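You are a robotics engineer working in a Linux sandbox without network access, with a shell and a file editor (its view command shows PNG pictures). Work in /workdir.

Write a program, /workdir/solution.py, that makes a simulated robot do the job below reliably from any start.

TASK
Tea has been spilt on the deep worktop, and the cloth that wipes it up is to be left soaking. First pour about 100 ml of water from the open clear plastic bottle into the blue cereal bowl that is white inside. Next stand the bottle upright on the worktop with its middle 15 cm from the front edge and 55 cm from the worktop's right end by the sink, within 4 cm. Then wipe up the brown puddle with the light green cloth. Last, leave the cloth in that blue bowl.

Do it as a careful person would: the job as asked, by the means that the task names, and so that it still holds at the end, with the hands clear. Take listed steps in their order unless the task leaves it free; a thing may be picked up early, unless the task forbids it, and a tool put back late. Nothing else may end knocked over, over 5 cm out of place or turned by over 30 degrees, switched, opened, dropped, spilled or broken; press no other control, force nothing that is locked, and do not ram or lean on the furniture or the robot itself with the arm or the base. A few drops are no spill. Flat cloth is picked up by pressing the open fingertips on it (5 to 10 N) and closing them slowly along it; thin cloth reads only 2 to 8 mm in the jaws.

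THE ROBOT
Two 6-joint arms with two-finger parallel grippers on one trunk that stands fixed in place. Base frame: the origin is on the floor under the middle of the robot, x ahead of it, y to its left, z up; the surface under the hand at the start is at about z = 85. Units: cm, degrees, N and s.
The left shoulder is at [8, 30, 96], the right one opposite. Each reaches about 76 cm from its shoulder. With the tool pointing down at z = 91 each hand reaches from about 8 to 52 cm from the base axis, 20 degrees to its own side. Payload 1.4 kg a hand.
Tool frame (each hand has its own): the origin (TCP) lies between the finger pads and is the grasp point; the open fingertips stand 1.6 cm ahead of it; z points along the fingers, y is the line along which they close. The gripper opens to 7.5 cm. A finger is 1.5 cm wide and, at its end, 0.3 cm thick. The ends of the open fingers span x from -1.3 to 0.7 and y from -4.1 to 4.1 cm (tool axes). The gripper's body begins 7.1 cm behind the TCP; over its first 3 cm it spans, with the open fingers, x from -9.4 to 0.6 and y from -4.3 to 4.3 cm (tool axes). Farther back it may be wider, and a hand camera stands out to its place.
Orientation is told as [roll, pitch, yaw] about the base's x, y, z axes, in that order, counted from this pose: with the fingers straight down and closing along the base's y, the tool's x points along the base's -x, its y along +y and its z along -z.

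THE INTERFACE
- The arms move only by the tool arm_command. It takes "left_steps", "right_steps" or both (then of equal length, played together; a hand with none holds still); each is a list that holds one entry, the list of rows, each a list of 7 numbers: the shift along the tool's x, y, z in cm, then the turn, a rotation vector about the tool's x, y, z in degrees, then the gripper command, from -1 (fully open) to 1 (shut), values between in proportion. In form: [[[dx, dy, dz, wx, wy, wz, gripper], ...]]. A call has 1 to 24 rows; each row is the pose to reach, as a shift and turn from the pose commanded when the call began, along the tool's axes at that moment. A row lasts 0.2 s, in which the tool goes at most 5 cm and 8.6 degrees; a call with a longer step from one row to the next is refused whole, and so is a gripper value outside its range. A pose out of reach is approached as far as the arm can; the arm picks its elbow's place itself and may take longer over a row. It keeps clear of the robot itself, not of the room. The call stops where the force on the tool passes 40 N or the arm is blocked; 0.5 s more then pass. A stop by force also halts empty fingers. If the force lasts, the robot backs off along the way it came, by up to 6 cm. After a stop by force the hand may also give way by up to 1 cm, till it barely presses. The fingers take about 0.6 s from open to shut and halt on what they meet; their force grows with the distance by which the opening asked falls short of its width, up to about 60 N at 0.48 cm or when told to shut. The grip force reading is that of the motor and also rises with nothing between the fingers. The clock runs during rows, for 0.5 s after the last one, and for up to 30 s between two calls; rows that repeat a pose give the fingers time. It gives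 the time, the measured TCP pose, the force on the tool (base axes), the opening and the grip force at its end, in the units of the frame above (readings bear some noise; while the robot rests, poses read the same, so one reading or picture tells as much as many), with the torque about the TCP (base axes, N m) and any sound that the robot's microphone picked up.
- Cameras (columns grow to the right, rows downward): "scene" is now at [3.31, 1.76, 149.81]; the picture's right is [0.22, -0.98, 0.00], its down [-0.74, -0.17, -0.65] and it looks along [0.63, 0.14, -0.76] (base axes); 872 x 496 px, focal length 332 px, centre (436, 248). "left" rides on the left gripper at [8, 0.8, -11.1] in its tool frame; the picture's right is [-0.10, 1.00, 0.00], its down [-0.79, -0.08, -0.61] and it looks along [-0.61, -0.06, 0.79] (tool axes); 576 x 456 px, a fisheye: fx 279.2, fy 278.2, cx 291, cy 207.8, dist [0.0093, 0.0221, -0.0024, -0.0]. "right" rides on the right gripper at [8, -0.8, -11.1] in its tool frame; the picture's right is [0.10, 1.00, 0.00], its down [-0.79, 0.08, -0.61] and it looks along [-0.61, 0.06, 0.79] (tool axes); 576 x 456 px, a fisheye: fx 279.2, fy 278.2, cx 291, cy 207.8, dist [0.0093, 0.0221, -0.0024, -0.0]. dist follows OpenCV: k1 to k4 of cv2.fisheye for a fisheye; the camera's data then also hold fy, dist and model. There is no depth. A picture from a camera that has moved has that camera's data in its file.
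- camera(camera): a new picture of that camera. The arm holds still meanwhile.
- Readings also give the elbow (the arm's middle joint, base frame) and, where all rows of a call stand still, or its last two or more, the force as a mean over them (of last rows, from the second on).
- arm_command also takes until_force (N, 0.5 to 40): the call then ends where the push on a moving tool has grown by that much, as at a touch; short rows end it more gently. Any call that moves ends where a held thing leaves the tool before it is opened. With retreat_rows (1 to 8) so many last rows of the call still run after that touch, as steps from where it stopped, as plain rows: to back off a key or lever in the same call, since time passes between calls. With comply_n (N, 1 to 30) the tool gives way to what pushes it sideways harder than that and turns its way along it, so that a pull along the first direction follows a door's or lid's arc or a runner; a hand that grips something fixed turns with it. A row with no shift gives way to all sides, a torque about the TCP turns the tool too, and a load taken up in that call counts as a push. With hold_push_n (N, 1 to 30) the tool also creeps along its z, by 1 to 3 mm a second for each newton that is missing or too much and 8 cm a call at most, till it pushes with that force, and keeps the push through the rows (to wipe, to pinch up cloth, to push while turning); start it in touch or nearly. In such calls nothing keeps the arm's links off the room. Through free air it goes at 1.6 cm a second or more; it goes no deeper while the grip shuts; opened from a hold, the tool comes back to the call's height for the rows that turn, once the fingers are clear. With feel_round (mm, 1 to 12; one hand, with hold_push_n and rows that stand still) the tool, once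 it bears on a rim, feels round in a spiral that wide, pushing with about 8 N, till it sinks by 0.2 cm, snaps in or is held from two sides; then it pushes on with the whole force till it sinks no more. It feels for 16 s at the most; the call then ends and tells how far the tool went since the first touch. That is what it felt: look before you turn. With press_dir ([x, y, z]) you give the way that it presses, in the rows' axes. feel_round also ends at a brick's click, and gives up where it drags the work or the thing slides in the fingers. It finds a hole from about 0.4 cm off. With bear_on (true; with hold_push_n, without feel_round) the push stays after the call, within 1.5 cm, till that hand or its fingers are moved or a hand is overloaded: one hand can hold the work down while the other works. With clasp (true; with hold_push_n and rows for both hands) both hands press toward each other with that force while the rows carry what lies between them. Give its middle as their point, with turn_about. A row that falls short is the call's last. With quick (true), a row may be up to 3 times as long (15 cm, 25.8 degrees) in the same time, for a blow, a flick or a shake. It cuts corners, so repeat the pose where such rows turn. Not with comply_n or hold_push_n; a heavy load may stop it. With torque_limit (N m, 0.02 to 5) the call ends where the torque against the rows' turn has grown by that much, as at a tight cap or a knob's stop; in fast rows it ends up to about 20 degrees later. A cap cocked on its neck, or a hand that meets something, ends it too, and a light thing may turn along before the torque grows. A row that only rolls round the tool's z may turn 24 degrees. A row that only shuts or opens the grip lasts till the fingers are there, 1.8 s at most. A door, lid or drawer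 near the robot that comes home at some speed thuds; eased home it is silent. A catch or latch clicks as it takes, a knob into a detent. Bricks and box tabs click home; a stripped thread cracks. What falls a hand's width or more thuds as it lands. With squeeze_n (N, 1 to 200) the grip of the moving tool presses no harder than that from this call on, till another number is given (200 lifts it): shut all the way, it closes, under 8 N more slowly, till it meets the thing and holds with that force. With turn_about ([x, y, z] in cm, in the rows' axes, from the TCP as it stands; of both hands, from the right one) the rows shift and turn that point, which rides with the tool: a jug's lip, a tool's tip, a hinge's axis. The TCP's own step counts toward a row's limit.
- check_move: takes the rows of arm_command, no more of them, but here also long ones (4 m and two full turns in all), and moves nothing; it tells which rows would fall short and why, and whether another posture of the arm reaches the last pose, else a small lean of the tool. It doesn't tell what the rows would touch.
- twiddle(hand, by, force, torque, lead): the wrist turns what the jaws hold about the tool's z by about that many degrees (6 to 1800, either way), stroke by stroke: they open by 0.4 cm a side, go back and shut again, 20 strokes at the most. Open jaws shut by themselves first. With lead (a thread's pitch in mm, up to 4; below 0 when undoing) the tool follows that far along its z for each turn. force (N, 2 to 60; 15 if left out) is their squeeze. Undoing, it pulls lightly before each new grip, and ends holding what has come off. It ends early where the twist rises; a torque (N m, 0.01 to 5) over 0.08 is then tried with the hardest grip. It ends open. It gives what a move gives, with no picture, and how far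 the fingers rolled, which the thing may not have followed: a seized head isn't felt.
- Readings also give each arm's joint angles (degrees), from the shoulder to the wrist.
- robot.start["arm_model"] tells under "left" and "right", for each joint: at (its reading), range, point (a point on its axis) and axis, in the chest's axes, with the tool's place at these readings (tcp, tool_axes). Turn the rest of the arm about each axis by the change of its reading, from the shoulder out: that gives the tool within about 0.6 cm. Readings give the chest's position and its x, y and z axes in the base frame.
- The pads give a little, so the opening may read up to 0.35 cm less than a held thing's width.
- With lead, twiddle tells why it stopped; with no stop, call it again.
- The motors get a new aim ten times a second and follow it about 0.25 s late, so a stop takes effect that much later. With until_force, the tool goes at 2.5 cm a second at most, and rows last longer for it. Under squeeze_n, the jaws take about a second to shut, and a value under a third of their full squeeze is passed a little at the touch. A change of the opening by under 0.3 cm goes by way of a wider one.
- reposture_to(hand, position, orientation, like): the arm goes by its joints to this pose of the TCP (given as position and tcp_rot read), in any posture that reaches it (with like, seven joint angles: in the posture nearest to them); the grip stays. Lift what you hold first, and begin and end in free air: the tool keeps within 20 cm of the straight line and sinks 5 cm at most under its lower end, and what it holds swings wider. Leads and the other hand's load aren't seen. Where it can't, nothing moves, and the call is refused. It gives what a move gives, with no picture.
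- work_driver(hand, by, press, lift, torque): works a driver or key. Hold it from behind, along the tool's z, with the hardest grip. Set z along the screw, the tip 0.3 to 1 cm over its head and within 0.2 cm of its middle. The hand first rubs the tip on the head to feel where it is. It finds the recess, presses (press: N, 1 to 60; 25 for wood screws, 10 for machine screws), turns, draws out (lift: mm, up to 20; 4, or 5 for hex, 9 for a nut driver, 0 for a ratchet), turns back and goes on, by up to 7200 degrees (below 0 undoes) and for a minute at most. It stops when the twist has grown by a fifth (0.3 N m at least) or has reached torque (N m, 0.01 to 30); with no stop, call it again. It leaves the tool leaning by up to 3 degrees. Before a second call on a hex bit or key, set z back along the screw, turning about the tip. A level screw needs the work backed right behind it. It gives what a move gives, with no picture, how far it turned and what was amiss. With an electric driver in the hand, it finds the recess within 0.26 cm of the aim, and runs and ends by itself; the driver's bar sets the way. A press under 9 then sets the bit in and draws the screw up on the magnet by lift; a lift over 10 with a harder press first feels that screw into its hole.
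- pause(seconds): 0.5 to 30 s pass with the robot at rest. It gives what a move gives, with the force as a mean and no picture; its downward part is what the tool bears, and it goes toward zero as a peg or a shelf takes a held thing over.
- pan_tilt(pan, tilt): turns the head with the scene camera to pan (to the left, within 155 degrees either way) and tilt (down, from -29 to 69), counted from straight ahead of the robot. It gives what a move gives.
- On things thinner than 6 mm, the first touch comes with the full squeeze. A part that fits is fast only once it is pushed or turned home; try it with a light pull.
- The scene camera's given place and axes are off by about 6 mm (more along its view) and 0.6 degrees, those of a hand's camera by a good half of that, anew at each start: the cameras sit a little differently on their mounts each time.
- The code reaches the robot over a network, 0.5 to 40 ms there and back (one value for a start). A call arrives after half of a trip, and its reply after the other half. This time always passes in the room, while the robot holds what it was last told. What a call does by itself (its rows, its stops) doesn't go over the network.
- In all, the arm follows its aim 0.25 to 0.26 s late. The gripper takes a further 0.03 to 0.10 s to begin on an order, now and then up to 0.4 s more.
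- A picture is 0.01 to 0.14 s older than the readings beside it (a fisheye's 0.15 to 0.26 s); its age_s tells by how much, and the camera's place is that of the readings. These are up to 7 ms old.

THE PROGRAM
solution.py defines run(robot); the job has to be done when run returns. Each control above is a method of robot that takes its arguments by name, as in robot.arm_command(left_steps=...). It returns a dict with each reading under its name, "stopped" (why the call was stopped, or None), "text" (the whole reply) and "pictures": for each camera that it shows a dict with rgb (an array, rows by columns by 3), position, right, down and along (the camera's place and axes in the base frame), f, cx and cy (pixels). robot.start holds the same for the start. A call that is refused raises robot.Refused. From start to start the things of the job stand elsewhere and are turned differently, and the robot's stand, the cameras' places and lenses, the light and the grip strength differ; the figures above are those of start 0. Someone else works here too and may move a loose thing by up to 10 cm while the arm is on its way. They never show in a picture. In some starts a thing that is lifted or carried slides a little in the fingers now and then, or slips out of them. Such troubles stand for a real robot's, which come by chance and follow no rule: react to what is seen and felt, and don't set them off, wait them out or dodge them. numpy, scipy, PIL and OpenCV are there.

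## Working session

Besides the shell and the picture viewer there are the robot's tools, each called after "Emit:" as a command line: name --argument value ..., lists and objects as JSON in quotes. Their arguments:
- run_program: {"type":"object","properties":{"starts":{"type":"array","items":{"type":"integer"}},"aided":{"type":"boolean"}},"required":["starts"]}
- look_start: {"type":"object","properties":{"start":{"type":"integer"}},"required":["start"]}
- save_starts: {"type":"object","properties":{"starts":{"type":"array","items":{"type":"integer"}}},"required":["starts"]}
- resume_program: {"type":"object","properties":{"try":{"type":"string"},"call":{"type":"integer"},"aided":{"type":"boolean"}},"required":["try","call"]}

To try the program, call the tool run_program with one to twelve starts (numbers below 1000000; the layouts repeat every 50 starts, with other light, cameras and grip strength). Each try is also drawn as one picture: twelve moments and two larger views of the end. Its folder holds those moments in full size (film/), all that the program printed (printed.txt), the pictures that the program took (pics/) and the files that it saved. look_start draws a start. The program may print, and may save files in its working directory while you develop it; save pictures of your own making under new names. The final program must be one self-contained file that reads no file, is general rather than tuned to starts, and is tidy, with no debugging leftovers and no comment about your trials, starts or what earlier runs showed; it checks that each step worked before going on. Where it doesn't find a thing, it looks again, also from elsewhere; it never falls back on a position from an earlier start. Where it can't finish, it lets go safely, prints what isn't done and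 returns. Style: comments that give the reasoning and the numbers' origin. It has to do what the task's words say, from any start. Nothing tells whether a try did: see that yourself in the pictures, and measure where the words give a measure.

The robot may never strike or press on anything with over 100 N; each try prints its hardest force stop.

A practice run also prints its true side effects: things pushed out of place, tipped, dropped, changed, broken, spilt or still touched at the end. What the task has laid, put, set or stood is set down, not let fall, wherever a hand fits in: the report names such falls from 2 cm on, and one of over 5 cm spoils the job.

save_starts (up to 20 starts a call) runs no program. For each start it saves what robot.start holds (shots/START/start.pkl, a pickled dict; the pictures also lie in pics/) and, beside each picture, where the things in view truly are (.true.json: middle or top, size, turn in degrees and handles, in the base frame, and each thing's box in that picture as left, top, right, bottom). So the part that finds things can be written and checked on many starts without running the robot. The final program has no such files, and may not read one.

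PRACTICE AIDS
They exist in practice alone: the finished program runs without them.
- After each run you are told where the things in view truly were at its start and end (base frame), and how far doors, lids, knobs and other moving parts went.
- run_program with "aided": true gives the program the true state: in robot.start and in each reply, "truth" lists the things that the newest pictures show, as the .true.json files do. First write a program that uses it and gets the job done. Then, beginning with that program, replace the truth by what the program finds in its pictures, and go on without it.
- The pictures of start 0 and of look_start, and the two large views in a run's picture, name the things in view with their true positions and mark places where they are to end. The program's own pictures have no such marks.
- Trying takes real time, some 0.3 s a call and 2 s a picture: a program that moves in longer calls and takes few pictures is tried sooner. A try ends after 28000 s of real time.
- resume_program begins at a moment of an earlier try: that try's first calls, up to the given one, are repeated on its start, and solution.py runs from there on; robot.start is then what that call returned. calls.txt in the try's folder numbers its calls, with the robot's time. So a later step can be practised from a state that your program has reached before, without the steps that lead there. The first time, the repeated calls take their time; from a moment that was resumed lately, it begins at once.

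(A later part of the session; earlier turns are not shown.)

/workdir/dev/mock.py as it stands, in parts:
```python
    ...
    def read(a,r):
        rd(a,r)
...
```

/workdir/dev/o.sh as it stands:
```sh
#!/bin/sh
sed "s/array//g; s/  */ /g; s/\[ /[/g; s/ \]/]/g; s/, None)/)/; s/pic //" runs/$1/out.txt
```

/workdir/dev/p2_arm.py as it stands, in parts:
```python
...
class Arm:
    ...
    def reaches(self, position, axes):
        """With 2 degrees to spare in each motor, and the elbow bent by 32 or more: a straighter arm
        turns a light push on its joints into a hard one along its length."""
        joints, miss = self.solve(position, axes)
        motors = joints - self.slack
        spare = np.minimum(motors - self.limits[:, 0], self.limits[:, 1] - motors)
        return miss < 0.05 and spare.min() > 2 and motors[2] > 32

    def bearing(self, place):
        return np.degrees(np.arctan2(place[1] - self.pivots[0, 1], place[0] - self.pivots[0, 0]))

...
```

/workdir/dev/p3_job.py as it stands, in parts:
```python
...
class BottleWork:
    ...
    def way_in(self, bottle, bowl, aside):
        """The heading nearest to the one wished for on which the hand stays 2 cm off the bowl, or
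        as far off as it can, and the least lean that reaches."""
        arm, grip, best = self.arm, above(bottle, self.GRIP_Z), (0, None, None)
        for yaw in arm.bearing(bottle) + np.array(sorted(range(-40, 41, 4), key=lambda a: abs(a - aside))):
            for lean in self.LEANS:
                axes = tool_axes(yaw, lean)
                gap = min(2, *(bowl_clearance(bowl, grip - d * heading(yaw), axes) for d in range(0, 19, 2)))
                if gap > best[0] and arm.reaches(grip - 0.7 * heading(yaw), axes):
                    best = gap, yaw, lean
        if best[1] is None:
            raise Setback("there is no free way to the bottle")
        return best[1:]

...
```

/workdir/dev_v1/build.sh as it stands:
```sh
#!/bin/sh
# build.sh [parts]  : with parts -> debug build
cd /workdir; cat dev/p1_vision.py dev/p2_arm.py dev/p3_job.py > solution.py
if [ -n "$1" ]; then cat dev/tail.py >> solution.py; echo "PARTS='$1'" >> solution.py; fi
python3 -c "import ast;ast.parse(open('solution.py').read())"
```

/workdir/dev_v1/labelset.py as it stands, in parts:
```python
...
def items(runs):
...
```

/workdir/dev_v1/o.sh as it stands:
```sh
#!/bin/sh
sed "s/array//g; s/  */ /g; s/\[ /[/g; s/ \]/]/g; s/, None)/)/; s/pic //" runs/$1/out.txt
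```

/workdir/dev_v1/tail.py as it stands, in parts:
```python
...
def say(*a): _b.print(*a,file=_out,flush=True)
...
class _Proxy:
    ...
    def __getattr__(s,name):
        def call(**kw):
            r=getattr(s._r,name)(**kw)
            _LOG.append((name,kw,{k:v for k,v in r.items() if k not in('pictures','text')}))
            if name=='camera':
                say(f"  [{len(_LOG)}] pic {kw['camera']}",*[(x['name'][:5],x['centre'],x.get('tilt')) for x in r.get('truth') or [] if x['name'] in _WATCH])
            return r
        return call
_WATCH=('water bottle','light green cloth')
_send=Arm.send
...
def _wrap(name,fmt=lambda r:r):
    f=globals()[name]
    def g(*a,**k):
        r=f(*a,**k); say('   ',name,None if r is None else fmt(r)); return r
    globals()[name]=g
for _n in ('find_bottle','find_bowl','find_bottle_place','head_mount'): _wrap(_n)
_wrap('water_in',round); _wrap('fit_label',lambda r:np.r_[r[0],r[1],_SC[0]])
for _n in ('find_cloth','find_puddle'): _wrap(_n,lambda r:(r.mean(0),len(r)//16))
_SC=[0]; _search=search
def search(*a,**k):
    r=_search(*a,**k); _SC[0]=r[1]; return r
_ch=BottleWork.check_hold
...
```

```bash
cd /workdir && python3 - <<'E'
def sub(f,a,b,n=1):
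    s=open(f).read(); assert s.count(a)>=1,(f,a); open(f,'w').write(s.replace(a,b))
f='dev/p3_job.py'
sub(f,'''        """The heading nearest to the one wished for on which the hand stays 2 cm off the bowl, or
        as far off as it can, and the least lean that reaches."""''','''        """The least lean, and the heading nearest to the one wished for, with which the hand
        reaches the bottle and stays 2 cm off the bowl, or else as far off as it can."""''')
sub(f,'''        for yaw in arm.bearing(bottle) + np.array(sorted(range(-40, 41, 4), key=lambda a: abs(a - aside))):
            for lean in self.LEANS:
''','''        for lean in self.LEANS:
            for yaw in arm.bearing(bottle) + np.array(sorted(range(-40, 41, 4), key=lambda a: abs(a - aside))):
''')
f='dev/tail.py'
sub(f,"_wrap('water_in',round);","_wrap('water_in',round); _wrap('hem_height'); _wrap('tea_left',lambda r:(len(r),r.mean(0) if len(r) else ''));")
sub(f,"r=_search(*a,**k); _SC[0]=r[1]; return r","r=_search(*a,**k); _SC.append(r[1]); _SC[0]=max(_SC[-3:]); return r")
sub(f,"_WATCH=('water bottle','light green cloth')","_WATCH=('water bottle','light green cloth','cereal bowl'); _LAST={}")
sub(f,"""                say(f"  [{len(_LOG)}] pic {kw['camera']}",*[(x['name'][:5],x['centre'],x.get('tilt')) for x in r.get('truth') or [] if x['name'] in _WATCH])
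""","""                now={x['name'][:5]:(x['centre'],x.get('tilt')) for x in r.get('truth') or [] if x['name'] in _WATCH}
                say(f"  [{len(_LOG)}] pic {kw['camera']}",*[(k,*v) for k,v in now.items() if _LAST.get(k)!=v]); _LAST.update(now)
""")
E
python3 dev/mock.py 9 11 12 21 22 32 37 5; dev/build.sh bc
```

```text
Done, with 96 ml in the bowl.
9 time 102 calls 44 pics 44 worst 0.01 right [ 35.72 -29.11  98.4 ] cpu 1.2 (16, 70) (0, 54) (1.0, 48) 7 (5.0, 1, 42)
Done, with 96 ml in the bowl.
11 time 101 calls 44 pics 44 worst 0.01 right [ 35.73 -29.09  98.38] cpu 1.3 (0, 70) (0, 59) (1.0, 50) 7 (5.0, 1, 44)
Done, with 96 ml in the bowl.
12 time 100 calls 44 pics 44 worst 0.01 right [ 35.75 -29.03  98.38] cpu 1.0 (0, 70) (0, 57) (1.0, 30) 7 (5.0, 1, 30)
Done, with 96 ml in the bowl.
21 time 101 calls 44 pics 44 worst 0.01 right [ 35.76 -29.07  98.38] cpu 1.1 (0, 70) (0, 57) (1.0, 44) 7 (5.0, 1, 30)
Done, with 96 ml in the bowl.
22 time 95 calls 43 pics 44 worst 0.01 right [ 35.72 -29.11  98.38] cpu 1.0 (0, 70) (0, 56) (1.0, 40) 5 (5.0, 1, 30)
Done, with 96 ml in the bowl.
32 time 102 calls 44 pics 44 worst 0.01 right [ 35.73 -29.07  98.38] cpu 1.2 (0, 70) (0, 54) (1.0, 46) 7 (5.0, 1, 54)
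Done, with 96 ml in the bowl.
37 time 102 calls 44 pics 44 worst 0.01 right [ 35.74 -29.08  98.38] cpu 1.4 (0, 70) (0, 62) (3.2, 50) 7 (5.0, 1, 44)
Done, with 96 ml in the bowl.
5 time 101 calls 44 pics 44 worst 0.01 right [ 35.76 -29.03  98.38] cpu 1.2 (0, 70) (0, 62) (1.0, 40) 7 (5.0, 1, 34)
```

Emit:
run_program --starts '[3,9,30,37,22,32,10,61]' --aided true

```text
start 3: the program ran to its end; ended at 150 s after 132 calls; force stops 0; side effects: none; picture: runs/010_start3/film.png
truly, at the start (base frame, cm): water bottle middle [65.2, -34.5, 95.6], turned -49.0 degrees; cereal bowl middle [67.8, -9.4, 88.4], turned -7.0 degrees; deep worktop top [80.0, -6.0, 85.0], turned -90.0 degrees; light green cloth middle [72.8, 9.9, 86.2], its own corners [[76.5, 17.6, 85.4], [80.4, 11.4, 85.3], [76.4, 14.2, 86.7], [78.8, 16.0, 85.3]], 31% lying open; lid middle [48.0, -15.0, 85.6], turned -90.0 degrees; top left drawer middle [63.1, 44.0, 68.3], slid to 0.0 (shut 0.0, open 42.0); mug middle [72.5, -47.5, 89.7], turned 110.0 degrees; top right drawer middle [63.1, -8.0, 68.3], slid to 0.0 (shut 0.0, open 42.0); bin handle middle [78.6, 33.0, 94.6], turned to -0.0 degrees (shut 0.0, open 147.0); bin pedal middle [80.3, 33.0, 87.1], turned to -0.0 degrees (shut 0.0, open 7.0)
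truly, at the end (base frame, cm): water bottle middle [55.2, -30.2, 95.6], turned -44.0 degrees; cereal bowl middle [67.8, -9.4, 88.4], turned -7.0 degrees; deep worktop top [80.0, -6.0, 85.0], turned -90.0 degrees; light green cloth middle [69.8, -9.7, 89.4], its own corners [[73.0, -11.3, 88.5], [75.3, -11.4, 93.6], [72.7, -6.7, 92.2], [74.1, -9.2, 90.5]], 17% lying open; lid middle [48.0, -15.0, 85.6], turned -90.0 degrees; top left drawer middle [63.1, 44.0, 68.3], slid to 0.0 (shut 0.0, open 42.0); mug middle [72.5, -47.5, 89.7], turned 110.0 degrees; bin handle middle [78.6, 33.0, 94.6], turned to -0.0 degrees (shut 0.0, open 147.0)
truly, parts that move: top left drawer slides from 0 (shut) to 420 (open) mm: 0 at the start, 0 to 0 on the way, 0 at the end; top right drawer slides from 0 (shut) to 420 (open) mm: 0 at the start, 0 to 0 on the way, 0 at the end; bin handle turns from 0 (shut) to 147 (open) degrees: -0 at the start, -0 to -0 on the way, -0 at the end; bin pedal turns from 0 (shut) to 7 (open) degrees: -0 at the start, -0 to -0 on the way, -0 at the end; soap dispenser pump slides from 0 (shut) to 13 (open) mm: -0 at the start, -0 to -0 on the way, -0 at the end; kettle switch turns from 0 (shut) to 14 (open) degrees: 0 at the start, 0 to 0 on the way, 0 at the end; hand vacuum power button slides from 0 (shut) to 2 (open) mm: -0 at the start, -0 to -0 on the way, -0 at the end; kitchen scale tare button slides from 0 (shut) to 2 (open) mm: -0 at the start, -0 to -0 on the way, -0 at the end
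Done, with 102 ml in the bowl.

start 9: the program ran to its end; ended at 157 s after 148 calls; force stops 0; side effects: none; picture: runs/010_start9/film.png
truly, at the start (base frame, cm): water bottle middle [70.3, -18.4, 95.6], turned -61.0 degrees; cereal bowl middle [55.1, -11.2, 88.4], turned 86.0 degrees; deep worktop top [75.0, -6.0, 85.0], turned -90.0 degrees; light green cloth middle [67.8, 9.9, 86.2], its own corners [[71.5, 17.6, 85.4], [75.4, 11.4, 85.3], [71.4, 14.2, 86.7], [73.8, 16.0, 85.3]], 31% lying open; lid middle [43.0, -15.0, 85.6], turned -90.0 degrees; top left drawer middle [58.1, 44.0, 68.3], slid to 0.0 (shut 0.0, open 42.0); mug middle [67.5, -47.5, 89.7], turned 110.0 degrees; bin handle middle [73.6, 33.0, 94.6], turned to -0.0 degrees (shut 0.0, open 147.0); top right drawer middle [58.1, -8.0, 68.3], slid to 0.0 (shut 0.0, open 42.0); bin pedal middle [75.3, 33.0, 87.1], turned to -0.0 degrees (shut 0.0, open 7.0); teaspoon middle [68.5, -58.5, 85.7], turned -5.0 degrees; bin liner middle [80.9, 32.8, 102.0]; pedal bin middle [83.5, 33.0, 98.6], turned -90.0 degrees; kitchen scale tare button middle [80.9, -44.0, 86.9], slid to -0.0 (shut 0.0, open 0.2); milk jug middle [78.5, -52.5, 90.0], turned 10.0 degrees; spray bottle middle [68.5, 63.5, 98.5], turned -110.0 degrees
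truly, at the end (base frame, cm): water bottle middle [48.8, -29.6, 95.6], turned -84.0 degrees; cereal bowl middle [55.1, -11.2, 88.4], turned 86.0 degrees; deep worktop top [75.0, -6.0, 85.0], turned -90.0 degrees; light green cloth middle [55.7, -11.2, 88.8], its own corners [[58.8, -10.9, 86.6], [62.1, -12.4, 92.5], [58.6, -8.3, 89.7], [59.6, -10.1, 87.4]], 17% lying open; lid middle [43.0, -15.0, 85.6], turned -90.0 degrees; top left drawer middle [58.1, 44.0, 68.3], slid to 0.0 (shut 0.0, open 42.0); mug middle [67.5, -47.5, 89.7], turned 110.0 degrees; bin handle middle [73.6, 33.0, 94.6], turned to -0.0 degrees (shut 0.0, open 147.0); spray bottle middle [68.5, 63.5, 98.5], turned -110.0 degrees; bin pedal middle [75.3, 33.0, 87.1], turned to -0.0 degrees (shut 0.0, open 7.0)
truly, parts that move: top left drawer slides from 0 (shut) to 420 (open) mm: 0 at the start, 0 to 0 on the way, 0 at the end; bin handle turns from 0 (shut) to 147 (open) degrees: -0 at the start, -0 to -0 on the way, -0 at the end; top right drawer slides from 0 (shut) to 420 (open) mm: 0 at the start, 0 to 0 on the way, 0 at the end; bin pedal turns from 0 (shut) to 7 (open) degrees: -0 at the start, -0 to -0 on the way, -0 at the end; kitchen scale tare button slides from 0 (shut) to 2 (open) mm: -0 at the start, -0 to -0 on the way, -0 at the end; soap dispenser pump slides from 0 (shut) to 13 (open) mm: -0 at the start, -0 to -0 on the way, -0 at the end; pedal bin lid turns from 0 (shut) to 76 (open) degrees: -0 at the start, -0 to -0 on the way, -0 at the end; middle right drawer slides from 0 (shut) to 420 (open) mm: 0 at the start, 0 to 0 on the way, 0 at the end
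Done, with 114 ml in the bowl.

start 30: the program ran to its end; ended at 144 s after 136 calls; force stops 0; side effects: water bottle tipped; spilled 251 ml or g; something was spilt; picture: runs/010_start30/film.png
truly, at the start (base frame, cm): water bottle middle [63.8, -15.3, 95.6], turned -52.0 degrees; cereal bowl middle [68.4, 4.4, 88.4], turned 93.0 degrees; deep worktop top [80.0, 4.0, 85.0], turned -90.0 degrees; light green cloth middle [72.8, 19.9, 86.2], its own corners [[76.5, 27.6, 85.4], [80.4, 21.4, 85.3], [76.4, 24.2, 86.7], [78.8, 26.0, 85.3]], 31% lying open; lid middle [48.0, -5.0, 85.6], turned -90.0 degrees; mug middle [72.5, -37.5, 89.7], turned 110.0 degrees; top left drawer middle [63.1, 54.0, 68.3], slid to 0.0 (shut 0.0, open 42.0); teaspoon middle [73.5, -48.5, 85.7], turned -5.0 degrees; bin handle middle [78.6, 43.0, 94.6], turned to -0.0 degrees (shut 0.0, open 147.0); top right drawer middle [63.1, 2.0, 68.3], slid to 0.0 (shut 0.0, open 42.0); bin pedal middle [80.3, 43.0, 87.1], turned to -0.0 degrees (shut 0.0, open 7.0); milk jug middle [83.5, -42.5, 90.0], turned 10.0 degrees
truly, at the end (base frame, cm): water bottle middle [42.0, -25.3, 88.1], turned -70.0 degrees; cereal bowl middle [68.4, 4.4, 88.4], turned 93.0 degrees; light green cloth middle [72.8, 19.9, 86.2], its own corners [[76.5, 27.6, 85.4], [80.4, 21.4, 85.3], [76.4, 24.2, 86.7], [78.8, 26.0, 85.3]], 31% lying open; mug middle [72.5, -37.5, 89.7], turned 110.0 degrees; top left drawer middle [63.1, 54.0, 68.3], slid to 0.0 (shut 0.0, open 42.0); bin handle middle [78.6, 43.0, 94.6], turned to -0.0 degrees (shut 0.0, open 147.0)
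truly, parts that move: top left drawer slides from 0 (shut) to 420 (open) mm: 0 at the start, 0 to 0 on the way, 0 at the end; bin handle turns from 0 (shut) to 147 (open) degrees: -0 at the start, -0 to -0 on the way, -0 at the end; top right drawer slides from 0 (shut) to 420 (open) mm: 0 at the start, 0 to 0 on the way, 0 at the end; bin pedal turns from 0 (shut) to 7 (open) degrees: -0 at the start, -0 to -0 on the way, -0 at the end; kitchen scale tare button slides from 0 (shut) to 2 (open) mm: -0 at the start, -0 to -0 on the way, -0 at the end; soap dispenser pump slides from 0 (shut) to 13 (open) mm: -0 at the start, -0 to -0 on the way, -0 at the end; kettle switch turns from 0 (shut) to 14 (open) degrees: 0 at the start, 0 to 0 on the way, 0 at the end
Setback: the bowl shows only 0 ml.
Setback: stopped in row 5 (right hand): the held thing left the tool; the commanded pose is now the measured one.
Setback: the bottle is not to be seen.
Setback: the bottle is not to be seen.
Setback: the bottle is not to be seen.
Setback: the bottle is not to be seen.
Not done: pouring 100 ml (the bowl shows 0); standing the bottle on its place; wiping up the tea; leaving the cloth in the bowl.

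start 37: the program ran to its end; ended at 166 s after 151 calls; force stops 0; side effects: none; picture: runs/010_start37/film.png
truly, at the start (base frame, cm): water bottle middle [76.8, -26.1, 95.6], turned 4.0 degrees; cereal bowl middle [60.8, -5.7, 88.4], turned 163.0 degrees; deep worktop top [80.0, -1.0, 85.0], turned -90.0 degrees; light green cloth middle [72.8, 14.9, 86.2], its own corners [[76.5, 22.6, 85.4], [80.4, 16.4, 85.3], [76.4, 19.2, 86.7], [78.8, 21.0, 85.3]], 31% lying open; lid middle [48.0, -10.0, 85.6], turned -90.0 degrees; mug middle [72.5, -42.5, 89.7], turned 110.0 degrees; top left drawer middle [63.1, 49.0, 68.3], slid to 0.0 (shut 0.0, open 42.0); bin handle middle [78.6, 38.0, 94.6], turned to -0.0 degrees (shut 0.0, open 147.0); top right drawer middle [63.1, -3.0, 68.3], slid to 0.0 (shut 0.0, open 42.0); bin pedal middle [80.3, 38.0, 87.1], turned to -0.0 degrees (shut 0.0, open 7.0); teaspoon middle [73.5, -53.5, 85.7], turned -5.0 degrees
truly, at the end (base frame, cm): water bottle middle [54.2, -24.8, 95.6], turned 3.0 degrees; cereal bowl middle [60.8, -5.7, 88.4], turned 163.0 degrees; deep worktop top [80.0, -1.0, 85.0], turned -90.0 degrees; light green cloth middle [62.6, -5.4, 89.3], its own corners [[65.8, -5.2, 87.8], [68.7, -7.7, 93.4], [66.3, -2.7, 92.0], [66.1, -0.4, 93.2]], 19% lying open; lid middle [48.0, -10.0, 85.6], turned -90.0 degrees; mug middle [72.5, -42.5, 89.7], turned 110.0 degrees; top left drawer middle [63.1, 49.0, 68.3], slid to 0.0 (shut 0.0, open 42.0)
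truly, parts that move: top left drawer slides from 0 (shut) to 420 (open) mm: 0 at the start, 0 to 0 on the way, 0 at the end; bin handle turns from 0 (shut) to 147 (open) degrees: -0 at the start, -0 to -0 on the way, -0 at the end; top right drawer slides from 0 (shut) to 420 (open) mm: 0 at the start, 0 to 0 on the way, 0 at the end; bin pedal turns from 0 (shut) to 7 (open) degrees: -0 at the start, -0 to -0 on the way, -0 at the end; soap dispenser pump slides from 0 (shut) to 13 (open) mm: -0 at the start, -0 to -0 on the way, -0 at the end; kettle switch turns from 0 (shut) to 14 (open) degrees: 0 at the start, 0 to 0 on the way, 0 at the end; kitchen scale tare button slides from 0 (shut) to 2 (open) mm: -0 at the start, -0 to -0 on the way, -0 at the end; kettle lid turns from 0 (shut) to 82 (open) degrees: -0 at the start, -0 to -0 on the way, -0 at the end
Setback: stopped in row 8 (left hand): the held thing left the tool; the commanded pose is now the measured one.
Done, with 116 ml in the bowl.

start 22: the program ran to its end; ended at 203 s after 182 calls; force stops 0; side effects: none; picture: runs/010_start22/film.png
truly, at the start (base frame, cm): water bottle middle [69.6, -13.4, 95.6], turned -56.0 degrees; cereal bowl middle [50.8, 0.8, 88.4], turned 177.0 degrees; deep worktop top [75.0, -1.0, 85.0], turned -90.0 degrees; light green cloth middle [67.8, 14.9, 86.2], its own corners [[71.5, 22.6, 85.4], [75.4, 16.4, 85.3], [71.4, 19.2, 86.7], [73.8, 21.0, 85.3]], 31% lying open; lid middle [43.0, -10.0, 85.6], turned -90.0 degrees; mug middle [67.5, -42.5, 89.7], turned 110.0 degrees; top left drawer middle [58.1, 49.0, 68.3], slid to 0.0 (shut 0.0, open 42.0); bin handle middle [73.6, 38.0, 94.6], turned to -0.0 degrees (shut 0.0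, open 147.0); bin pedal middle [75.3, 38.0, 87.1], turned to -0.0 degrees (shut 0.0, open 7.0); top right drawer middle [58.1, -3.0, 68.3], slid to 0.0 (shut 0.0, open 42.0); teaspoon middle [68.5, -53.5, 85.7], turned -5.0 degrees; milk jug middle [78.5, -47.5, 90.0], turned 10.0 degrees; kitchen scale tare button middle [80.9, -39.0, 86.9], slid to -0.0 (shut 0.0, open 0.2); bin liner middle [80.9, 37.8, 102.0]; pedal bin middle [83.5, 38.0, 98.6], turned -90.0 degrees
truly, at the end (base frame, cm): water bottle middle [51.4, -25.2, 95.6], turned -42.0 degrees; cereal bowl middle [50.8, 0.8, 88.4], turned 177.0 degrees; deep worktop top [75.0, -1.0, 85.0], turned -90.0 degrees; light green cloth middle [50.8, 1.4, 88.5], its own corners [[54.0, 1.0, 86.1], [57.1, 0.1, 90.2], [53.5, 3.8, 88.7], [54.4, 2.7, 86.9]], 19% lying open; mug middle [67.5, -42.5, 89.7], turned 110.0 degrees; lid middle [43.0, -10.0, 85.6], turned -90.0 degrees; top left drawer middle [58.1, 49.0, 68.3], slid to 0.0 (shut 0.0, open 42.0); bin handle middle [73.6, 38.0, 94.6], turned to -0.0 degrees (shut 0.0, open 147.0); teaspoon middle [68.5, -53.5, 85.7], turned -5.0 degrees; bin pedal middle [75.3, 38.0, 87.1], turned to -0.0 degrees (shut 0.0, open 7.0); measuring jug middle [68.5, -68.5, 92.2], turned -90.0 degrees; spray bottle middle [68.5, 68.5, 98.5], turned -110.0 degrees
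truly, parts that move: top left drawer slides from 0 (shut) to 420 (open) mm: 0 at the start, 0 to 0 on the way, 0 at the end; bin handle turns from 0 (shut) to 147 (open) degrees: -0 at the start, -0 to -0 on the way, -0 at the end; bin pedal turns from 0 (shut) to 7 (open) degrees: -0 at the start, -0 to -0 on the way, -0 at the end; top right drawer slides from 0 (shut) to 420 (open) mm: 0 at the start, 0 to 0 on the way, 0 at the end; kitchen scale tare button slides from 0 (shut) to 2 (open) mm: -0 at the start, -0 to -0 on the way, -0 at the end; soap dispenser pump slides from 0 (shut) to 13 (open) mm: -0 at the start, -0 to -0 on the way, -0 at the end; pedal bin lid turns from 0 (shut) to 76 (open) degrees: -0 at the start, -0 to -0 on the way, -0 at the end; spray bottle trigger turns from 0 (shut) to 20 (open) degrees: -0 at the start, -0 to -0 on the way, -0 at the end
Setback: stopped in row 3 (right hand): the arm was blocked; the commanded pose is now the measured one.
Done, with 194 ml in the bowl.

start 32: the program ran to its end; ended at 151 s after 141 calls; force stops 0; side effects: none; picture: runs/010_start32/film.png
truly, at the start (base frame, cm): water bottle middle [71.9, -34.6, 95.6], turned -18.0 degrees; cereal bowl middle [56.7, -16.7, 88.4], turned -85.0 degrees; deep worktop top [75.0, -6.0, 85.0], turned -90.0 degrees; light green cloth middle [67.8, 9.9, 86.2], its own corners [[71.5, 17.6, 85.4], [75.4, 11.4, 85.3], [71.4, 14.2, 86.7], [73.8, 16.0, 85.3]], 31% lying open; lid middle [43.0, -15.0, 85.6], turned -90.0 degrees; top left drawer middle [58.1, 44.0, 68.3], slid to 0.0 (shut 0.0, open 42.0); mug middle [67.5, -47.5, 89.7], turned 110.0 degrees; bin handle middle [73.6, 33.0, 94.6], turned to -0.0 degrees (shut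 0.0, open 147.0); top right drawer middle [58.1, -8.0, 68.3], slid to 0.0 (shut 0.0, open 42.0); bin pedal middle [75.3, 33.0, 87.1], turned to -0.0 degrees (shut 0.0, open 7.0); teaspoon middle [68.5, -58.5, 85.7], turned -5.0 degrees; bin liner middle [80.9, 32.8, 102.0]; kitchen scale tare button middle [80.9, -44.0, 86.9], slid to -0.0 (shut 0.0, open 0.2); pedal bin middle [83.5, 33.0, 98.6], turned -90.0 degrees; milk jug middle [78.5, -52.5, 90.0], turned 10.0 degrees; spray bottle middle [68.5, 63.5, 98.5], turned -110.0 degrees
truly, at the end (base frame, cm): water bottle middle [50.4, -30.1, 95.6], turned -21.0 degrees; cereal bowl middle [56.7, -16.7, 88.4], turned -85.0 degrees; deep worktop top [75.0, -6.0, 85.0], turned -90.0 degrees; light green cloth middle [57.3, -16.7, 88.8], its own corners [[61.8, -16.9, 87.8], [63.7, -18.9, 92.2], [60.2, -14.8, 89.6], [62.0, -15.1, 88.3]], 18% lying open; lid middle [43.0, -15.0, 85.6], turned -90.0 degrees; mug middle [67.5, -47.5, 89.7], turned 110.0 degrees; top left drawer middle [58.1, 44.0, 68.3], slid to 0.0 (shut 0.0, open 42.0); bin handle middle [73.6, 33.0, 94.6], turned to -0.0 degrees (shut 0.0, open 147.0); spray bottle middle [68.5, 63.5, 98.5], turned -110.0 degrees; teaspoon middle [68.5, -58.5, 85.7], turned -5.0 degrees; bin pedal middle [75.3, 33.0, 87.1], turned to -0.0 degrees (shut 0.0, open 7.0)
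truly, parts that move: top left drawer slides from 0 (shut) to 420 (open) mm: 0 at the start, 0 to 0 on the way, 0 at the end; bin handle turns from 0 (shut) to 147 (open) degrees: -0 at the start, -0 to -0 on the way, -0 at the end; top right drawer slides from 0 (shut) to 420 (open) mm: 0 at the start, 0 to 0 on the way, 0 at the end; bin pedal turns from 0 (shut) to 7 (open) degrees: -0 at the start, -0 to -0 on the way, -0 at the end; kitchen scale tare button slides from 0 (shut) to 2 (open) mm: -0 at the start, -0 to -0 on the way, -0 at the end; soap dispenser pump slides from 0 (shut) to 13 (open) mm: -0 at the start, -0 to -0 on the way, -0 at the end; kettle switch turns from 0 (shut) to 14 (open) degrees: 0 at the start, 0 to 0 on the way, 0 at the end; hand vacuum power button slides from 0 (shut) to 2 (open) mm: -0 at the start, -0 to -0 on the way, -0 at the end
Done, with 112 ml in the bowl.

start 10: the program ran to its end; ended at 59 s after 62 calls; force stops 0; side effects: none; picture: runs/010_start10/film.png
truly, at the start (base frame, cm): water bottle middle [65.2, -35.1, 95.6], turned -151.0 degrees; cereal bowl middle [54.8, -8.9, 88.4], turned -86.0 degrees; deep worktop top [70.0, -6.0, 85.0], turned -90.0 degrees; light green cloth middle [62.8, 9.9, 86.2], its own corners [[66.5, 17.6, 85.4], [70.4, 11.4, 85.3], [66.4, 14.2, 86.7], [68.8, 16.0, 85.3]], 31% lying open; lid middle [38.0, -15.0, 85.6], turned -90.0 degrees; top left drawer middle [53.1, 44.0, 68.3], slid to 0.0 (shut 0.0, open 42.0); mug middle [62.5, -47.5, 89.7], turned 110.0 degrees; bin handle middle [68.6, 33.0, 94.6], turned to -0.0 degrees (shut 0.0, open 147.0); bin pedal middle [70.3, 33.0, 87.1], turned to -0.0 degrees (shut 0.0, open 7.0); top right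 drawer middle [53.1, -8.0, 68.3], slid to 0.0 (shut 0.0, open 42.0); bin liner middle [75.9, 32.8, 102.0]; teaspoon middle [63.5, -58.5, 85.7], turned -5.0 degrees; kitchen scale tare button middle [75.9, -44.0, 86.9], slid to -0.0 (shut 0.0, open 0.2); pedal bin middle [78.5, 33.0, 98.6], turned -90.0 degrees; milk jug middle [73.5, -52.5, 90.0], turned 10.0 degrees; soap dispenser middle [79.0, -17.5, 91.8], turned 0.0 degrees
truly, at the end (base frame, cm): water bottle middle [65.2, -35.1, 95.6], turned -151.0 degrees; cereal bowl middle [54.8, -8.9, 88.4], turned -86.0 degrees; deep worktop top [70.0, -6.0, 85.0], turned -90.0 degrees; light green cloth middle [62.8, 9.9, 86.2], its own corners [[66.5, 17.6, 85.4], [70.4, 11.4, 85.3], [66.4, 14.2, 86.7], [68.8, 16.0, 85.3]], 31% lying open; mug middle [62.5, -47.5, 89.7], turned 110.0 degrees; lid middle [38.0, -15.0, 85.6], turned -90.0 degrees; top left drawer middle [53.1, 44.0, 68.3], slid to 0.0 (shut 0.0, open 42.0); bin handle middle [68.6, 33.0, 94.6], turned to -0.0 degrees (shut 0.0, open 147.0); teaspoon middle [63.5, -58.5, 85.7], turned -5.0 degrees; spray bottle middle [63.5, 63.5, 98.5], turned -110.0 degrees; bin pedal middle [70.3, 33.0, 87.1], turned to -0.0 degrees (shut 0.0, open 7.0); milk jug middle [73.5, -52.5, 90.0], turned 10.0 degrees; spray bottle trigger middle [64.8, 66.9, 107.5], turned to -0.0 degrees (shut 0.0, open 20.0); measuring jug middle [63.5, -73.5, 92.2], turned -90.0 degrees; bin liner middle [75.9, 32.8, 102.0]; kitchen scale tare button middle [75.9, -44.0, 86.9], slid to -0.0 (shut 0.0, open 0.2)
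truly, parts that move: top left drawer slides from 0 (shut) to 420 (open) mm: 0 at the start, 0 to 0 on the way, 0 at the end; bin handle turns from 0 (shut) to 147 (open) degrees: -0 at the start, -0 to -0 on the way, -0 at the end; bin pedal turns from 0 (shut) to 7 (open) degrees: -0 at the start, -0 to -0 on the way, -0 at the end; top right drawer slides from 0 (shut) to 420 (open) mm: 0 at the start, 0 to 0 on the way, 0 at the end; kitchen scale tare button slides from 0 (shut) to 2 (open) mm: -0 at the start, -0 to -0 on the way, -0 at the end; soap dispenser pump slides from 0 (shut) to 13 (open) mm: -0 at the start, -0 to -0 on the way, -0 at the end; spray bottle trigger turns from 0 (shut) to 20 (open) degrees: -0 at the start, -0 to -0 on the way, -0 at the end; kettle switch turns from 0 (shut) to 14 (open) degrees: 0 at the start, 0 to 0 on the way, 0 at the end
Setback: the bottle is no longer where it stood.
Setback: the bottle is no longer where it stood.
Setback: the bottle is no longer where it stood.
Setback: the bottle is no longer where it stood.
Setback: the bottle is no longer where it stood.
Setback: the bottle is no longer where it stood.
Not done: pouring 100 ml (the bowl shows 0); standing the bottle on its place; wiping up the tea; leaving the cloth in the bowl.

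start 61: the program ran to its end; ended at 207 s after 175 calls; force stops 0; side effects: none; picture: runs/010_start61/film.png
truly, at the start (base frame, cm): water bottle middle [72.3, -19.9, 95.6], turned 75.0 degrees; cereal bowl middle [59.0, -8.0, 88.4], turned -90.0 degrees; deep worktop top [80.0, -6.0, 85.0], turned -90.0 degrees; light green cloth middle [72.8, 9.9, 86.2], its own corners [[76.5, 17.6, 85.4], [80.4, 11.4, 85.3], [76.4, 14.2, 86.7], [78.8, 16.0, 85.3]], 31% lying open; lid middle [48.0, -15.0, 85.6], turned -90.0 degrees; top left drawer middle [63.1, 44.0, 68.3], slid to 0.0 (shut 0.0, open 42.0); mug middle [72.5, -47.5, 89.7], turned 110.0 degrees; top right drawer middle [63.1, -8.0, 68.3], slid to 0.0 (shut 0.0, open 42.0); bin handle middle [78.6, 33.0, 94.6], turned to -0.0 degrees (shut 0.0, open 147.0); bin pedal middle [80.3, 33.0, 87.1], turned to -0.0 degrees (shut 0.0, open 7.0)
truly, at the end (base frame, cm): water bottle middle [54.8, -30.3, 95.6], turned 52.0 degrees; cereal bowl middle [59.0, -8.0, 88.4], turned -90.0 degrees; deep worktop top [80.0, -6.0, 85.0], turned -90.0 degrees; light green cloth middle [61.3, -8.4, 89.3], its own corners [[61.8, -8.3, 87.0], [67.9, -9.6, 92.2], [63.7, -4.7, 90.3], [63.1, -2.8, 91.7]], 18% lying open; lid middle [48.0, -15.0, 85.6], turned -90.0 degrees; top left drawer middle [63.1, 44.0, 68.3], slid to 0.0 (shut 0.0, open 42.0); mug middle [72.5, -47.5, 89.7], turned 110.0 degrees; bin handle middle [78.6, 33.0, 94.6], turned to -0.0 degrees (shut 0.0, open 147.0)
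truly, parts that move: top left drawer slides from 0 (shut) to 420 (open) mm: 0 at the start, 0 to 0 on the way, 0 at the end; top right drawer slides from 0 (shut) to 420 (open) mm: 0 at the start, 0 to 0 on the way, 0 at the end; bin handle turns from 0 (shut) to 147 (open) degrees: -0 at the start, -0 to -0 on the way, -0 at the end; bin pedal turns from 0 (shut) to 7 (open) degrees: -0 at the start, -0 to -0 on the way, -0 at the end; soap dispenser pump slides from 0 (shut) to 13 (open) mm: -0 at the start, -0 to -0 on the way, -0 at the end; kitchen scale tare button slides from 0 (shut) to 2 (open) mm: -0 at the start, -0 to -0 on the way, -0 at the end; pedal bin lid turns from 0 (shut) to 76 (open) degrees: -0 at the start, -0 to -0 on the way, -0 at the end; middle right drawer slides from 0 (shut) to 420 (open) mm: 0 at the start, 0 to 0 on the way, 0 at the end
Setback: stopped in row 5 (right hand): the held thing left the tool; the commanded pose is now the measured one.
Setback: the bottle is not in the jaws.
Setback: stopped in row 8 (left hand): the held thing left the tool; the commanded pose is now the measured one.
Done, with 100 ml in the bowl.
```

```bash
cd /workdir; dev/o.sh 010_start30 | sed -n '10,150p'; dev/o.sh 010_start10 | sed -n '9,36p'
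```

```text
 [13] scene
 find_bottle_place [55.5 -20.38]
 [15] scene
 find_bottle [64.57 -15.27]
 [16] scene
 find_bowl [69.05 4.55]
[17] t=16.4 r p [48.7 -19.45 97.33] lean 70 err [-0.36 -0.28 -0.17] [-0. 0.4 -0.4] F 0.0 w 7.5 3s
 [18] scene
 find_bottle [64.5 -15.27]
 [20] right
 fit_label [63.6 -14.52 86.01 -0. -0.05 1. 0.82]
 slack right [-0.01 0.05 0.06 1.35 0.35 -1.23]
[21] t=19.3 r p [55.24 -17.48 94.43] lean 69 err [-0.29 -0.27 -0.08] [-0.3 0.7 -0.1] F 0.0 w 7.5 3s
[22] t=20.2 r p [55.51 -17.22 94.62] lean 70 err [-0.01 -0.01 0.11] [0. -0.3 0.2] F 0.0 w 7.5 2s
 [24] right
 fit_label [63.3 -15.28 85.13 0. -0.01 1. 0.86]
 slack right [0.01 0.05 0.05 1.6 0.17 -1.03]
[25] t=22.6 r p [58.96 -16.31 94.86] lean 71 err [0.06 0.11 0.35] [0.5 -1. 0.3] F 0.0 w 7.5 3s
[26] t=23.6 r p [58.9 -16.29 94.63] lean 70 err [0. 0.14 0.12] [0.3 -0.3 0.3] F 0.0 w 7.5 2s
 [28] right
 fit_label [63.11 -15.38 85.01 0.02 -0.01 1. 0.85]
 slack right [0.02 0.1 0.09 1.4 0.08 -0.79]
[29] t=26.1 r p [63.32 -15.25 94.65] lean 70 err [-0.02 0.12 0.13] [0.4 -0.4 -0.1] F 0.0 w 7.5 3s
[30] t=27.3 r p [63.35 -15.3 94.69] lean 70 err [0. 0.07 0.17] [0.1 -0.4 -0.2] F 0.0 w 6.06 3s
 [32] right ('water', [63.8, -15.2, 95.7], 1)
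 fit_label [63.59 -15.13 85.21 0.01 -0.01 1. 0.74]
 hold [-0.14 -0.03 0.3] [-0.94 -0.01 -0.33]
[33] t=30.1 r p [63.38 -15.15 94.95] lean 70 err [0.04 0.22 -0.57] [-0.1 0.3 -0.1] F 4.3 w 6.02 4s
[34] t=31.5 r p [63.45 -15.19 97.23] lean 69 err [0.11 0.18 -1.29] [-0.2 0.9 -0.1] F 4.3 w 6.02 2s
 [36] right ('water', [63.8, -15.1, 97.9], 2)
 fit_label [63.09 -15.14 87.7 0.07 -0. 1. 0.71]
 hold [-0.06 -0.06 0.33] [-0.96 -0.02 -0.29]
[37] t=34.4 r p [60.72 -16.02 104.63] lean 73 err [0.63 0.1 -0.4] [0.1 -0.2 -0.2] F 4.3 w 5.98 5s
 [38] scene ('water', [60.9, -16.0, 105.3], 3)
 find_bowl [69.04 4.54]
[39] t=36.0 r p [64.37 -9.26 105.45] lean 74 err [-0.02 0.04 0.41] [0.1 -0.7 0.5] F 4.3 w 5.98 4s
[40] t=39.4 r p [68.39 -9.41 103.07] lean 83 err [-0. -0.02 0.33] [0.9 -0.3 -0.1] F 4.3 w 6.0 9s
 [42] right ('water', [68.4, -8.5, 103.4], 62)
 fit_label [68.55 -17.97 98.54 -0.01 0.88 0.48 0.83]
 hold [0.15 -0.06 0.16] [-0.95 -0.01 -0.31]
 [43] scene
 find_bowl None
[44] t=43.8 r p [64.85 -8.8 104.24] lean 71 err [0.23 0.5 -0.95] [-0.7 0.8 0.1] F 4.3 w 5.98 7s
 [45] scene ('water', [64.9, -8.3, 104.8], 2)
 find_bowl [69.04 4.54]
[46] t=44.6 r p [64.86 -8.82 104.21] lean 71 err [0.24 0.48 -0.98] [-0.7 0.8 -0.] F 4.3 w 5.98 1s
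[47] t=47.9 r p [68.61 -9.25 103.6] lean 82 err [-0.01 0.01 0.78] [1. -0.8 0.1] F 4.3 w 5.98 9s
 [49] right ('water', [68.6, -8.4, 104.1], 61)
 fit_label [68.68 -17.77 99.1 0.01 0.87 0.49 0.83]
 hold [0.15 -0.08 0.16] [-0.95 -0.01 -0.32]
 [50] scene
 find_bowl None
[51] t=52.5 r p [64.79 -8.86 104.22] lean 71 err [0.17 0.43 -0.98] [-0.7 0.8 -0.1] F 4.3 w 5.98 8s
 [52] scene ('water', [64.8, -8.3, 104.8], 2)
 find_bowl [69.03 4.54]
[53] t=53.2 r p [64.81 -8.87 104.21] lean 71 err [0.2 0.42 -0.99] [-0.7 0.9 -0.] F 4.3 w 5.98 2s
[54] t=56.8 r p [68.65 -9.32 103.3] lean 82 err [0.04 -0.07 0.5] [1. -0.7 0.1] F 4.3 w 5.98 9s
 [56] right ('water', [68.6, -8.4, 103.7], 62)
 fit_label [68.39 -17.78 98.71 0.03 0.87 0.48 0.83]
 hold [0.19 -0.05 0.12] [-0.95 -0.01 -0.3]
 [57] scene
 find_bowl None
[58] t=61.2 r p [64.85 -8.84 104.19] lean 72 err [0.2 0.47 -1.03] [-0.7 0.7 -0.1] F 4.3 w 5.98 9s
 [59] scene ('water', [64.9, -8.3, 104.8], 2)
 find_bowl [69.04 4.54]
[60] t=62.0 r p [64.86 -8.85 104.16] lean 72 err [0.2 0.46 -1.06] [-0.7 0.7 -0.1] F 4.3 w 5.98 2s
[61] t=65.1 r p [68.67 -9.19 103.41] lean 82 err [0.01 0.05 0.57] [1. -0.6 0.2] F 4.3 w 6.0 8s
 [63] right ('water', [68.7, -8.3, 103.7], 61)
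 fit_label [68.75 -17.7 98.8 -0. 0.88 0.48 0.82]
 hold [0.16 -0.07 0.14] [-0.95 -0.01 -0.31]
 [64] scene
 find_bowl None
[65] t=69.5 r p [64.84 -8.77 104.2] lean 71 err [0.2 0.52 -0.99] [-0.7 0.7 -0.1] F 4.3 w 5.85 10s
PRINT Setback: the bowl shows only 0 ml.
[66] t=72.9 r p [55.77 -20.07 104.73] lean 71 err [0.37 0.25 -0.46] [-0.2 0.7 -0.] F 4.3 w 5.85 10s
 [68] right ('water', [55.7, -19.8, 105.4], 1)
 fit_label [55.15 -20.58 95.27 0.09 0.07 0.99 0.69]
 hold [-0.08 0.09 0.33] [-0.97 0.04 -0.22]
[69] t=75.8 r p [55.5 -20.3 98.04] lean 77 err [0.31 0.23 0.55] [-0.2 -0.3 0.] F 4.3 w 5.85 6s
[70] t=76.7 r p [55.25 -20.48 97.65] lean 78 err [0.06 0.05 0.17] [0. -0.4 -0.] F 4.3 w 5.85 3s
 [72] right ('water', [55.2, -20.4, 98.4], 8)
 fit_label [56.01 -19.69 88.01 -0.08 -0.09 0.99 0.8]
 hold [0.21 -0.06 0.03] [-0.95 -0.03 -0.31]
[73] t=79.5 r p [55.59 -20.42 95.23] lean 74 err [0.07 -0.12 0.53] [1. -1.4 0.2] F 4.3 w 5.83 5s
[74] t=81.0 r p [55.55 -20.42 95.01] lean 73 err [0.03 -0.12 0.31] [0.7 -1. -0.1] F -1.0 w 5.83 6s
[75] t=81.7 r p [55.57 -20.42 95.05] lean 73 err [0.05 -0.12 0.35] [0.7 -1. -0.1] F 0.0 w 5.83 2s
[76] t=83.9 r p [55.61 -20.49 95.11] lean 73 err [0.09 -0.18 0.41] [0.8 -1.1 -0.2] F 0.0 w 7.5 4s
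[77] t=86.5 r p [38.05 -23.53 96.12] lean 72 err [0.24 0.01 -0.09] [0.1 -0.1 0.1] F 0.0 w 7.5 4s
[78] t=88.6 r p [31.94 -45.04 98.41] lean 70 err [-0.02 -0.06 -0.59] [0.2 0.3 0.2] F 0.0 w 7.5 4s
 [79] scene ('water', [56.3, -20.6, 95.6], 0)
 find_bottle [56.92 -20.56]
 [80] scene
 find_bowl [69.04 4.54]
[81] t=91.1 r p [40.63 -20.36 96.7] lean 69 err [-0.3 -0.22 -0.8] [-0.3 1.3 -0.3] F 0.0 w 7.5 4s
 [82] scene
 find_bottle [56.97 -20.57]
 [84] right
 fit_label [55.53 -20.07 84.77 0.03 -0.03 1. 0.84]
 slack right [-0.01 0.04 0.05 1.15 0.36 -1.3]
[85] t=94.1 r p [47.44 -20.4 93.8] lean 69 err [-0.45 -0.08 -0.71] [-0.1 0.6 -0.4] F 0.0 w 7.5 3s
[86] t=95.1 r p [48. -20.29 94.46] lean 70 err [0.11 0.04 -0.06] [0.4 -0. 0.] F 0.0 w 7.5 1s
 [88] right
 fit_label [55.87 -20.78 85.12 0. -0.01 1. 0.86]
 slack right [0.02 0.04 0.03 1.37 -0. -0.89]
[89] t=97.5 r p [51.39 -20.52 94.66] lean 70 err [0.03 0.05 0.15] [0.6 -0.4 0.1] F 0.0 w 7.5 3s
 [91] right
 fit_label [55.6 -20.64 85.02 0.03 -0.01 1. 0.87]
 slack right [0.03 0.1 0.1 1.1 -0.03 -0.78]
[92] t=100.1 r p [55.97 -20.72 94.76] lean 71 err [0.03 0.03 0.24] [0.7 -0.8 -0.1] F 0.0 w 7.5 3s
[93] t=101.2 r p [56.03 -20.7 94.8] lean 71 err [0.08 0.05 0.28] [0.4 -0.7 0.2] F 0.0 w 6.04 2s
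 [95] right ('water', [56.3, -20.6, 95.7], 0)
 fit_label [55.91 -20.61 85.13 0.04 -0.02 1. 0.76]
 hold [0.09 -0.04 0.28] [-0.96 -0.01 -0.29]
[96] t=103.9 r p [56.17 -20.86 95.06] lean 70 err [0.22 -0.12 -0.47] [0.3 -0.1 0.1] F 4.3 w 6.04 4s
[97] t=105.3 r p [56.26 -20.8 97.74] lean 70 err [0.31 -0.06 -0.78] [0.1 0.4 0.1] F 4.3 w 6.04 4s
 [99] right ('water', [56.5, -20.6, 98.4], 2)
 fit_label [56.18 -20.7 88.15 0.04 -0.02 1. 0.77]
 hold [-0. -0.04 0.33] [-0.95 -0.01 -0.31]
[101] t=109.5 r p [53.95 -20.67 108.7] lean 79 err [1.32 -0.06 3.6] [2.6 -7.1 0.2] F 4.3 w 0.0 7s
PRINT Setback: stopped in row 5 (right hand): the held thing left the tool; the commanded pose is now the measured one.
[102] t=111.2 r p [54.78 -20.42 106.58] lean 85 err [0.88 0.15 3.78] [1.9 -6.3 0.3] F 0.0 w 0.0 3s
[103] t=113.0 r p [54.89 -20.34 106.86] lean 86 err [0.99 0.23 4.06] [1.9 -7.1 0.5] F 0.0 w 7.49 3s
[104] t=115.5 r p [36.35 -20.06 104.79] lean 80 err [0.44 0.15 0.49] [0.3 -0.5 0.4] F 0.0 w 7.49 7s
[105] t=117.8 r p [31.96 -44.96 98.88] lean 70 err [-0. 0.02 -0.12] [0.3 0.4 0.2] F 0.0 w 7.49 15s
 [106] scene ('water', [42.0, -25.3, 88.1], 90)
 find_bottle None
 [108] scene
 find_bottle None
 [110] scene
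 find_bottle None
PRINT Setback: the bottle is not to be seen.
[111] t=122.3 r p [29.51 -43.61 100.36] lean 70 err [0.15 -0.13 -0.14] [0.1 0. 0.2] F 0.0 w 7.49 13s
[112] t=123.2 r p [32.07 -45.13 99.44] lean 70 err [0.11 -0.15 0.44] [-0.1 -0.3 0.2] F 0.0 w 7.49 6s
 [114] scene
 find_bottle None
 [116] scene
 find_bottle None
 [118] scene
 find_bottle None
PRINT Setback: the bottle is not to be seen.
[119] t=129.1 r p [29.55 -43.62 100.42] lean 70 err [0.19 -0.14 -0.08] [0. -0. 0.2] F 0.0 w 7.49 12s
 head_mount [-0.32 -0.16 -0.28 0.5 0.45 0.83]
 [13] scene
 find_bottle_place [45.25 -30.38]
 [15] scene
 find_bottle [66.18 -35.34]
 [16] scene
 find_bowl [55.45 -8.92]
[17] t=16.1 r p [50. -33.47 97.52] lean 70 err [-0.25 0.46 0.02] [-0. -0.1 0.7] F 0.0 w 7.51 3s
 [18] scene
 find_bottle [66.15 -35.27]
 [20] right
 fit_label [65.02 -35.94 89.59 -0.09 0.05 0.99 0.76]
PRINT Setback: the bottle is no longer where it stood.
[21] t=19.8 r p [32.9 -32.19 99.24] lean 70 err [-0. 0.2 0.24] [-0. -0.4 0.1] F 0.0 w 7.51 4s
[22] t=21.4 r p [31.76 -44.55 98.66] lean 70 err [-0.23 0.45 -0.34] [0.2 0.4 1.1] F 0.0 w 7.51 2s
 [23] scene
 find_bottle [66.11 -35.31]
 [24] scene
 find_bowl [55.46 -8.93]
[25] t=23.6 r p [50.58 -30.61 97.71] lean 70 err [-0.23 0.01 0.21] [-0.2 -0.2 -0.1] F 0.0 w 7.51 3s
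 [26] scene
 find_bottle None
 [28] right
 fit_label [65.18 -35.09 89.37 -0.1 0.02 0.99 0.8]
PRINT Setback: the bottle is no longer where it stood.
[29] t=27.3 r p [34.07 -25.44 99.32] lean 70 err [0.28 -0.04 0.32] [0.2 -0.2 0.] F 0.0 w 7.51 3s
[30] t=29.2 r p [31.93 -44.9 98.58] lean 70 err [-0.06 0.1 -0.42] [0.3 0.3 0.5] F 0.0 w 7.51 3s
 [31] scene
```

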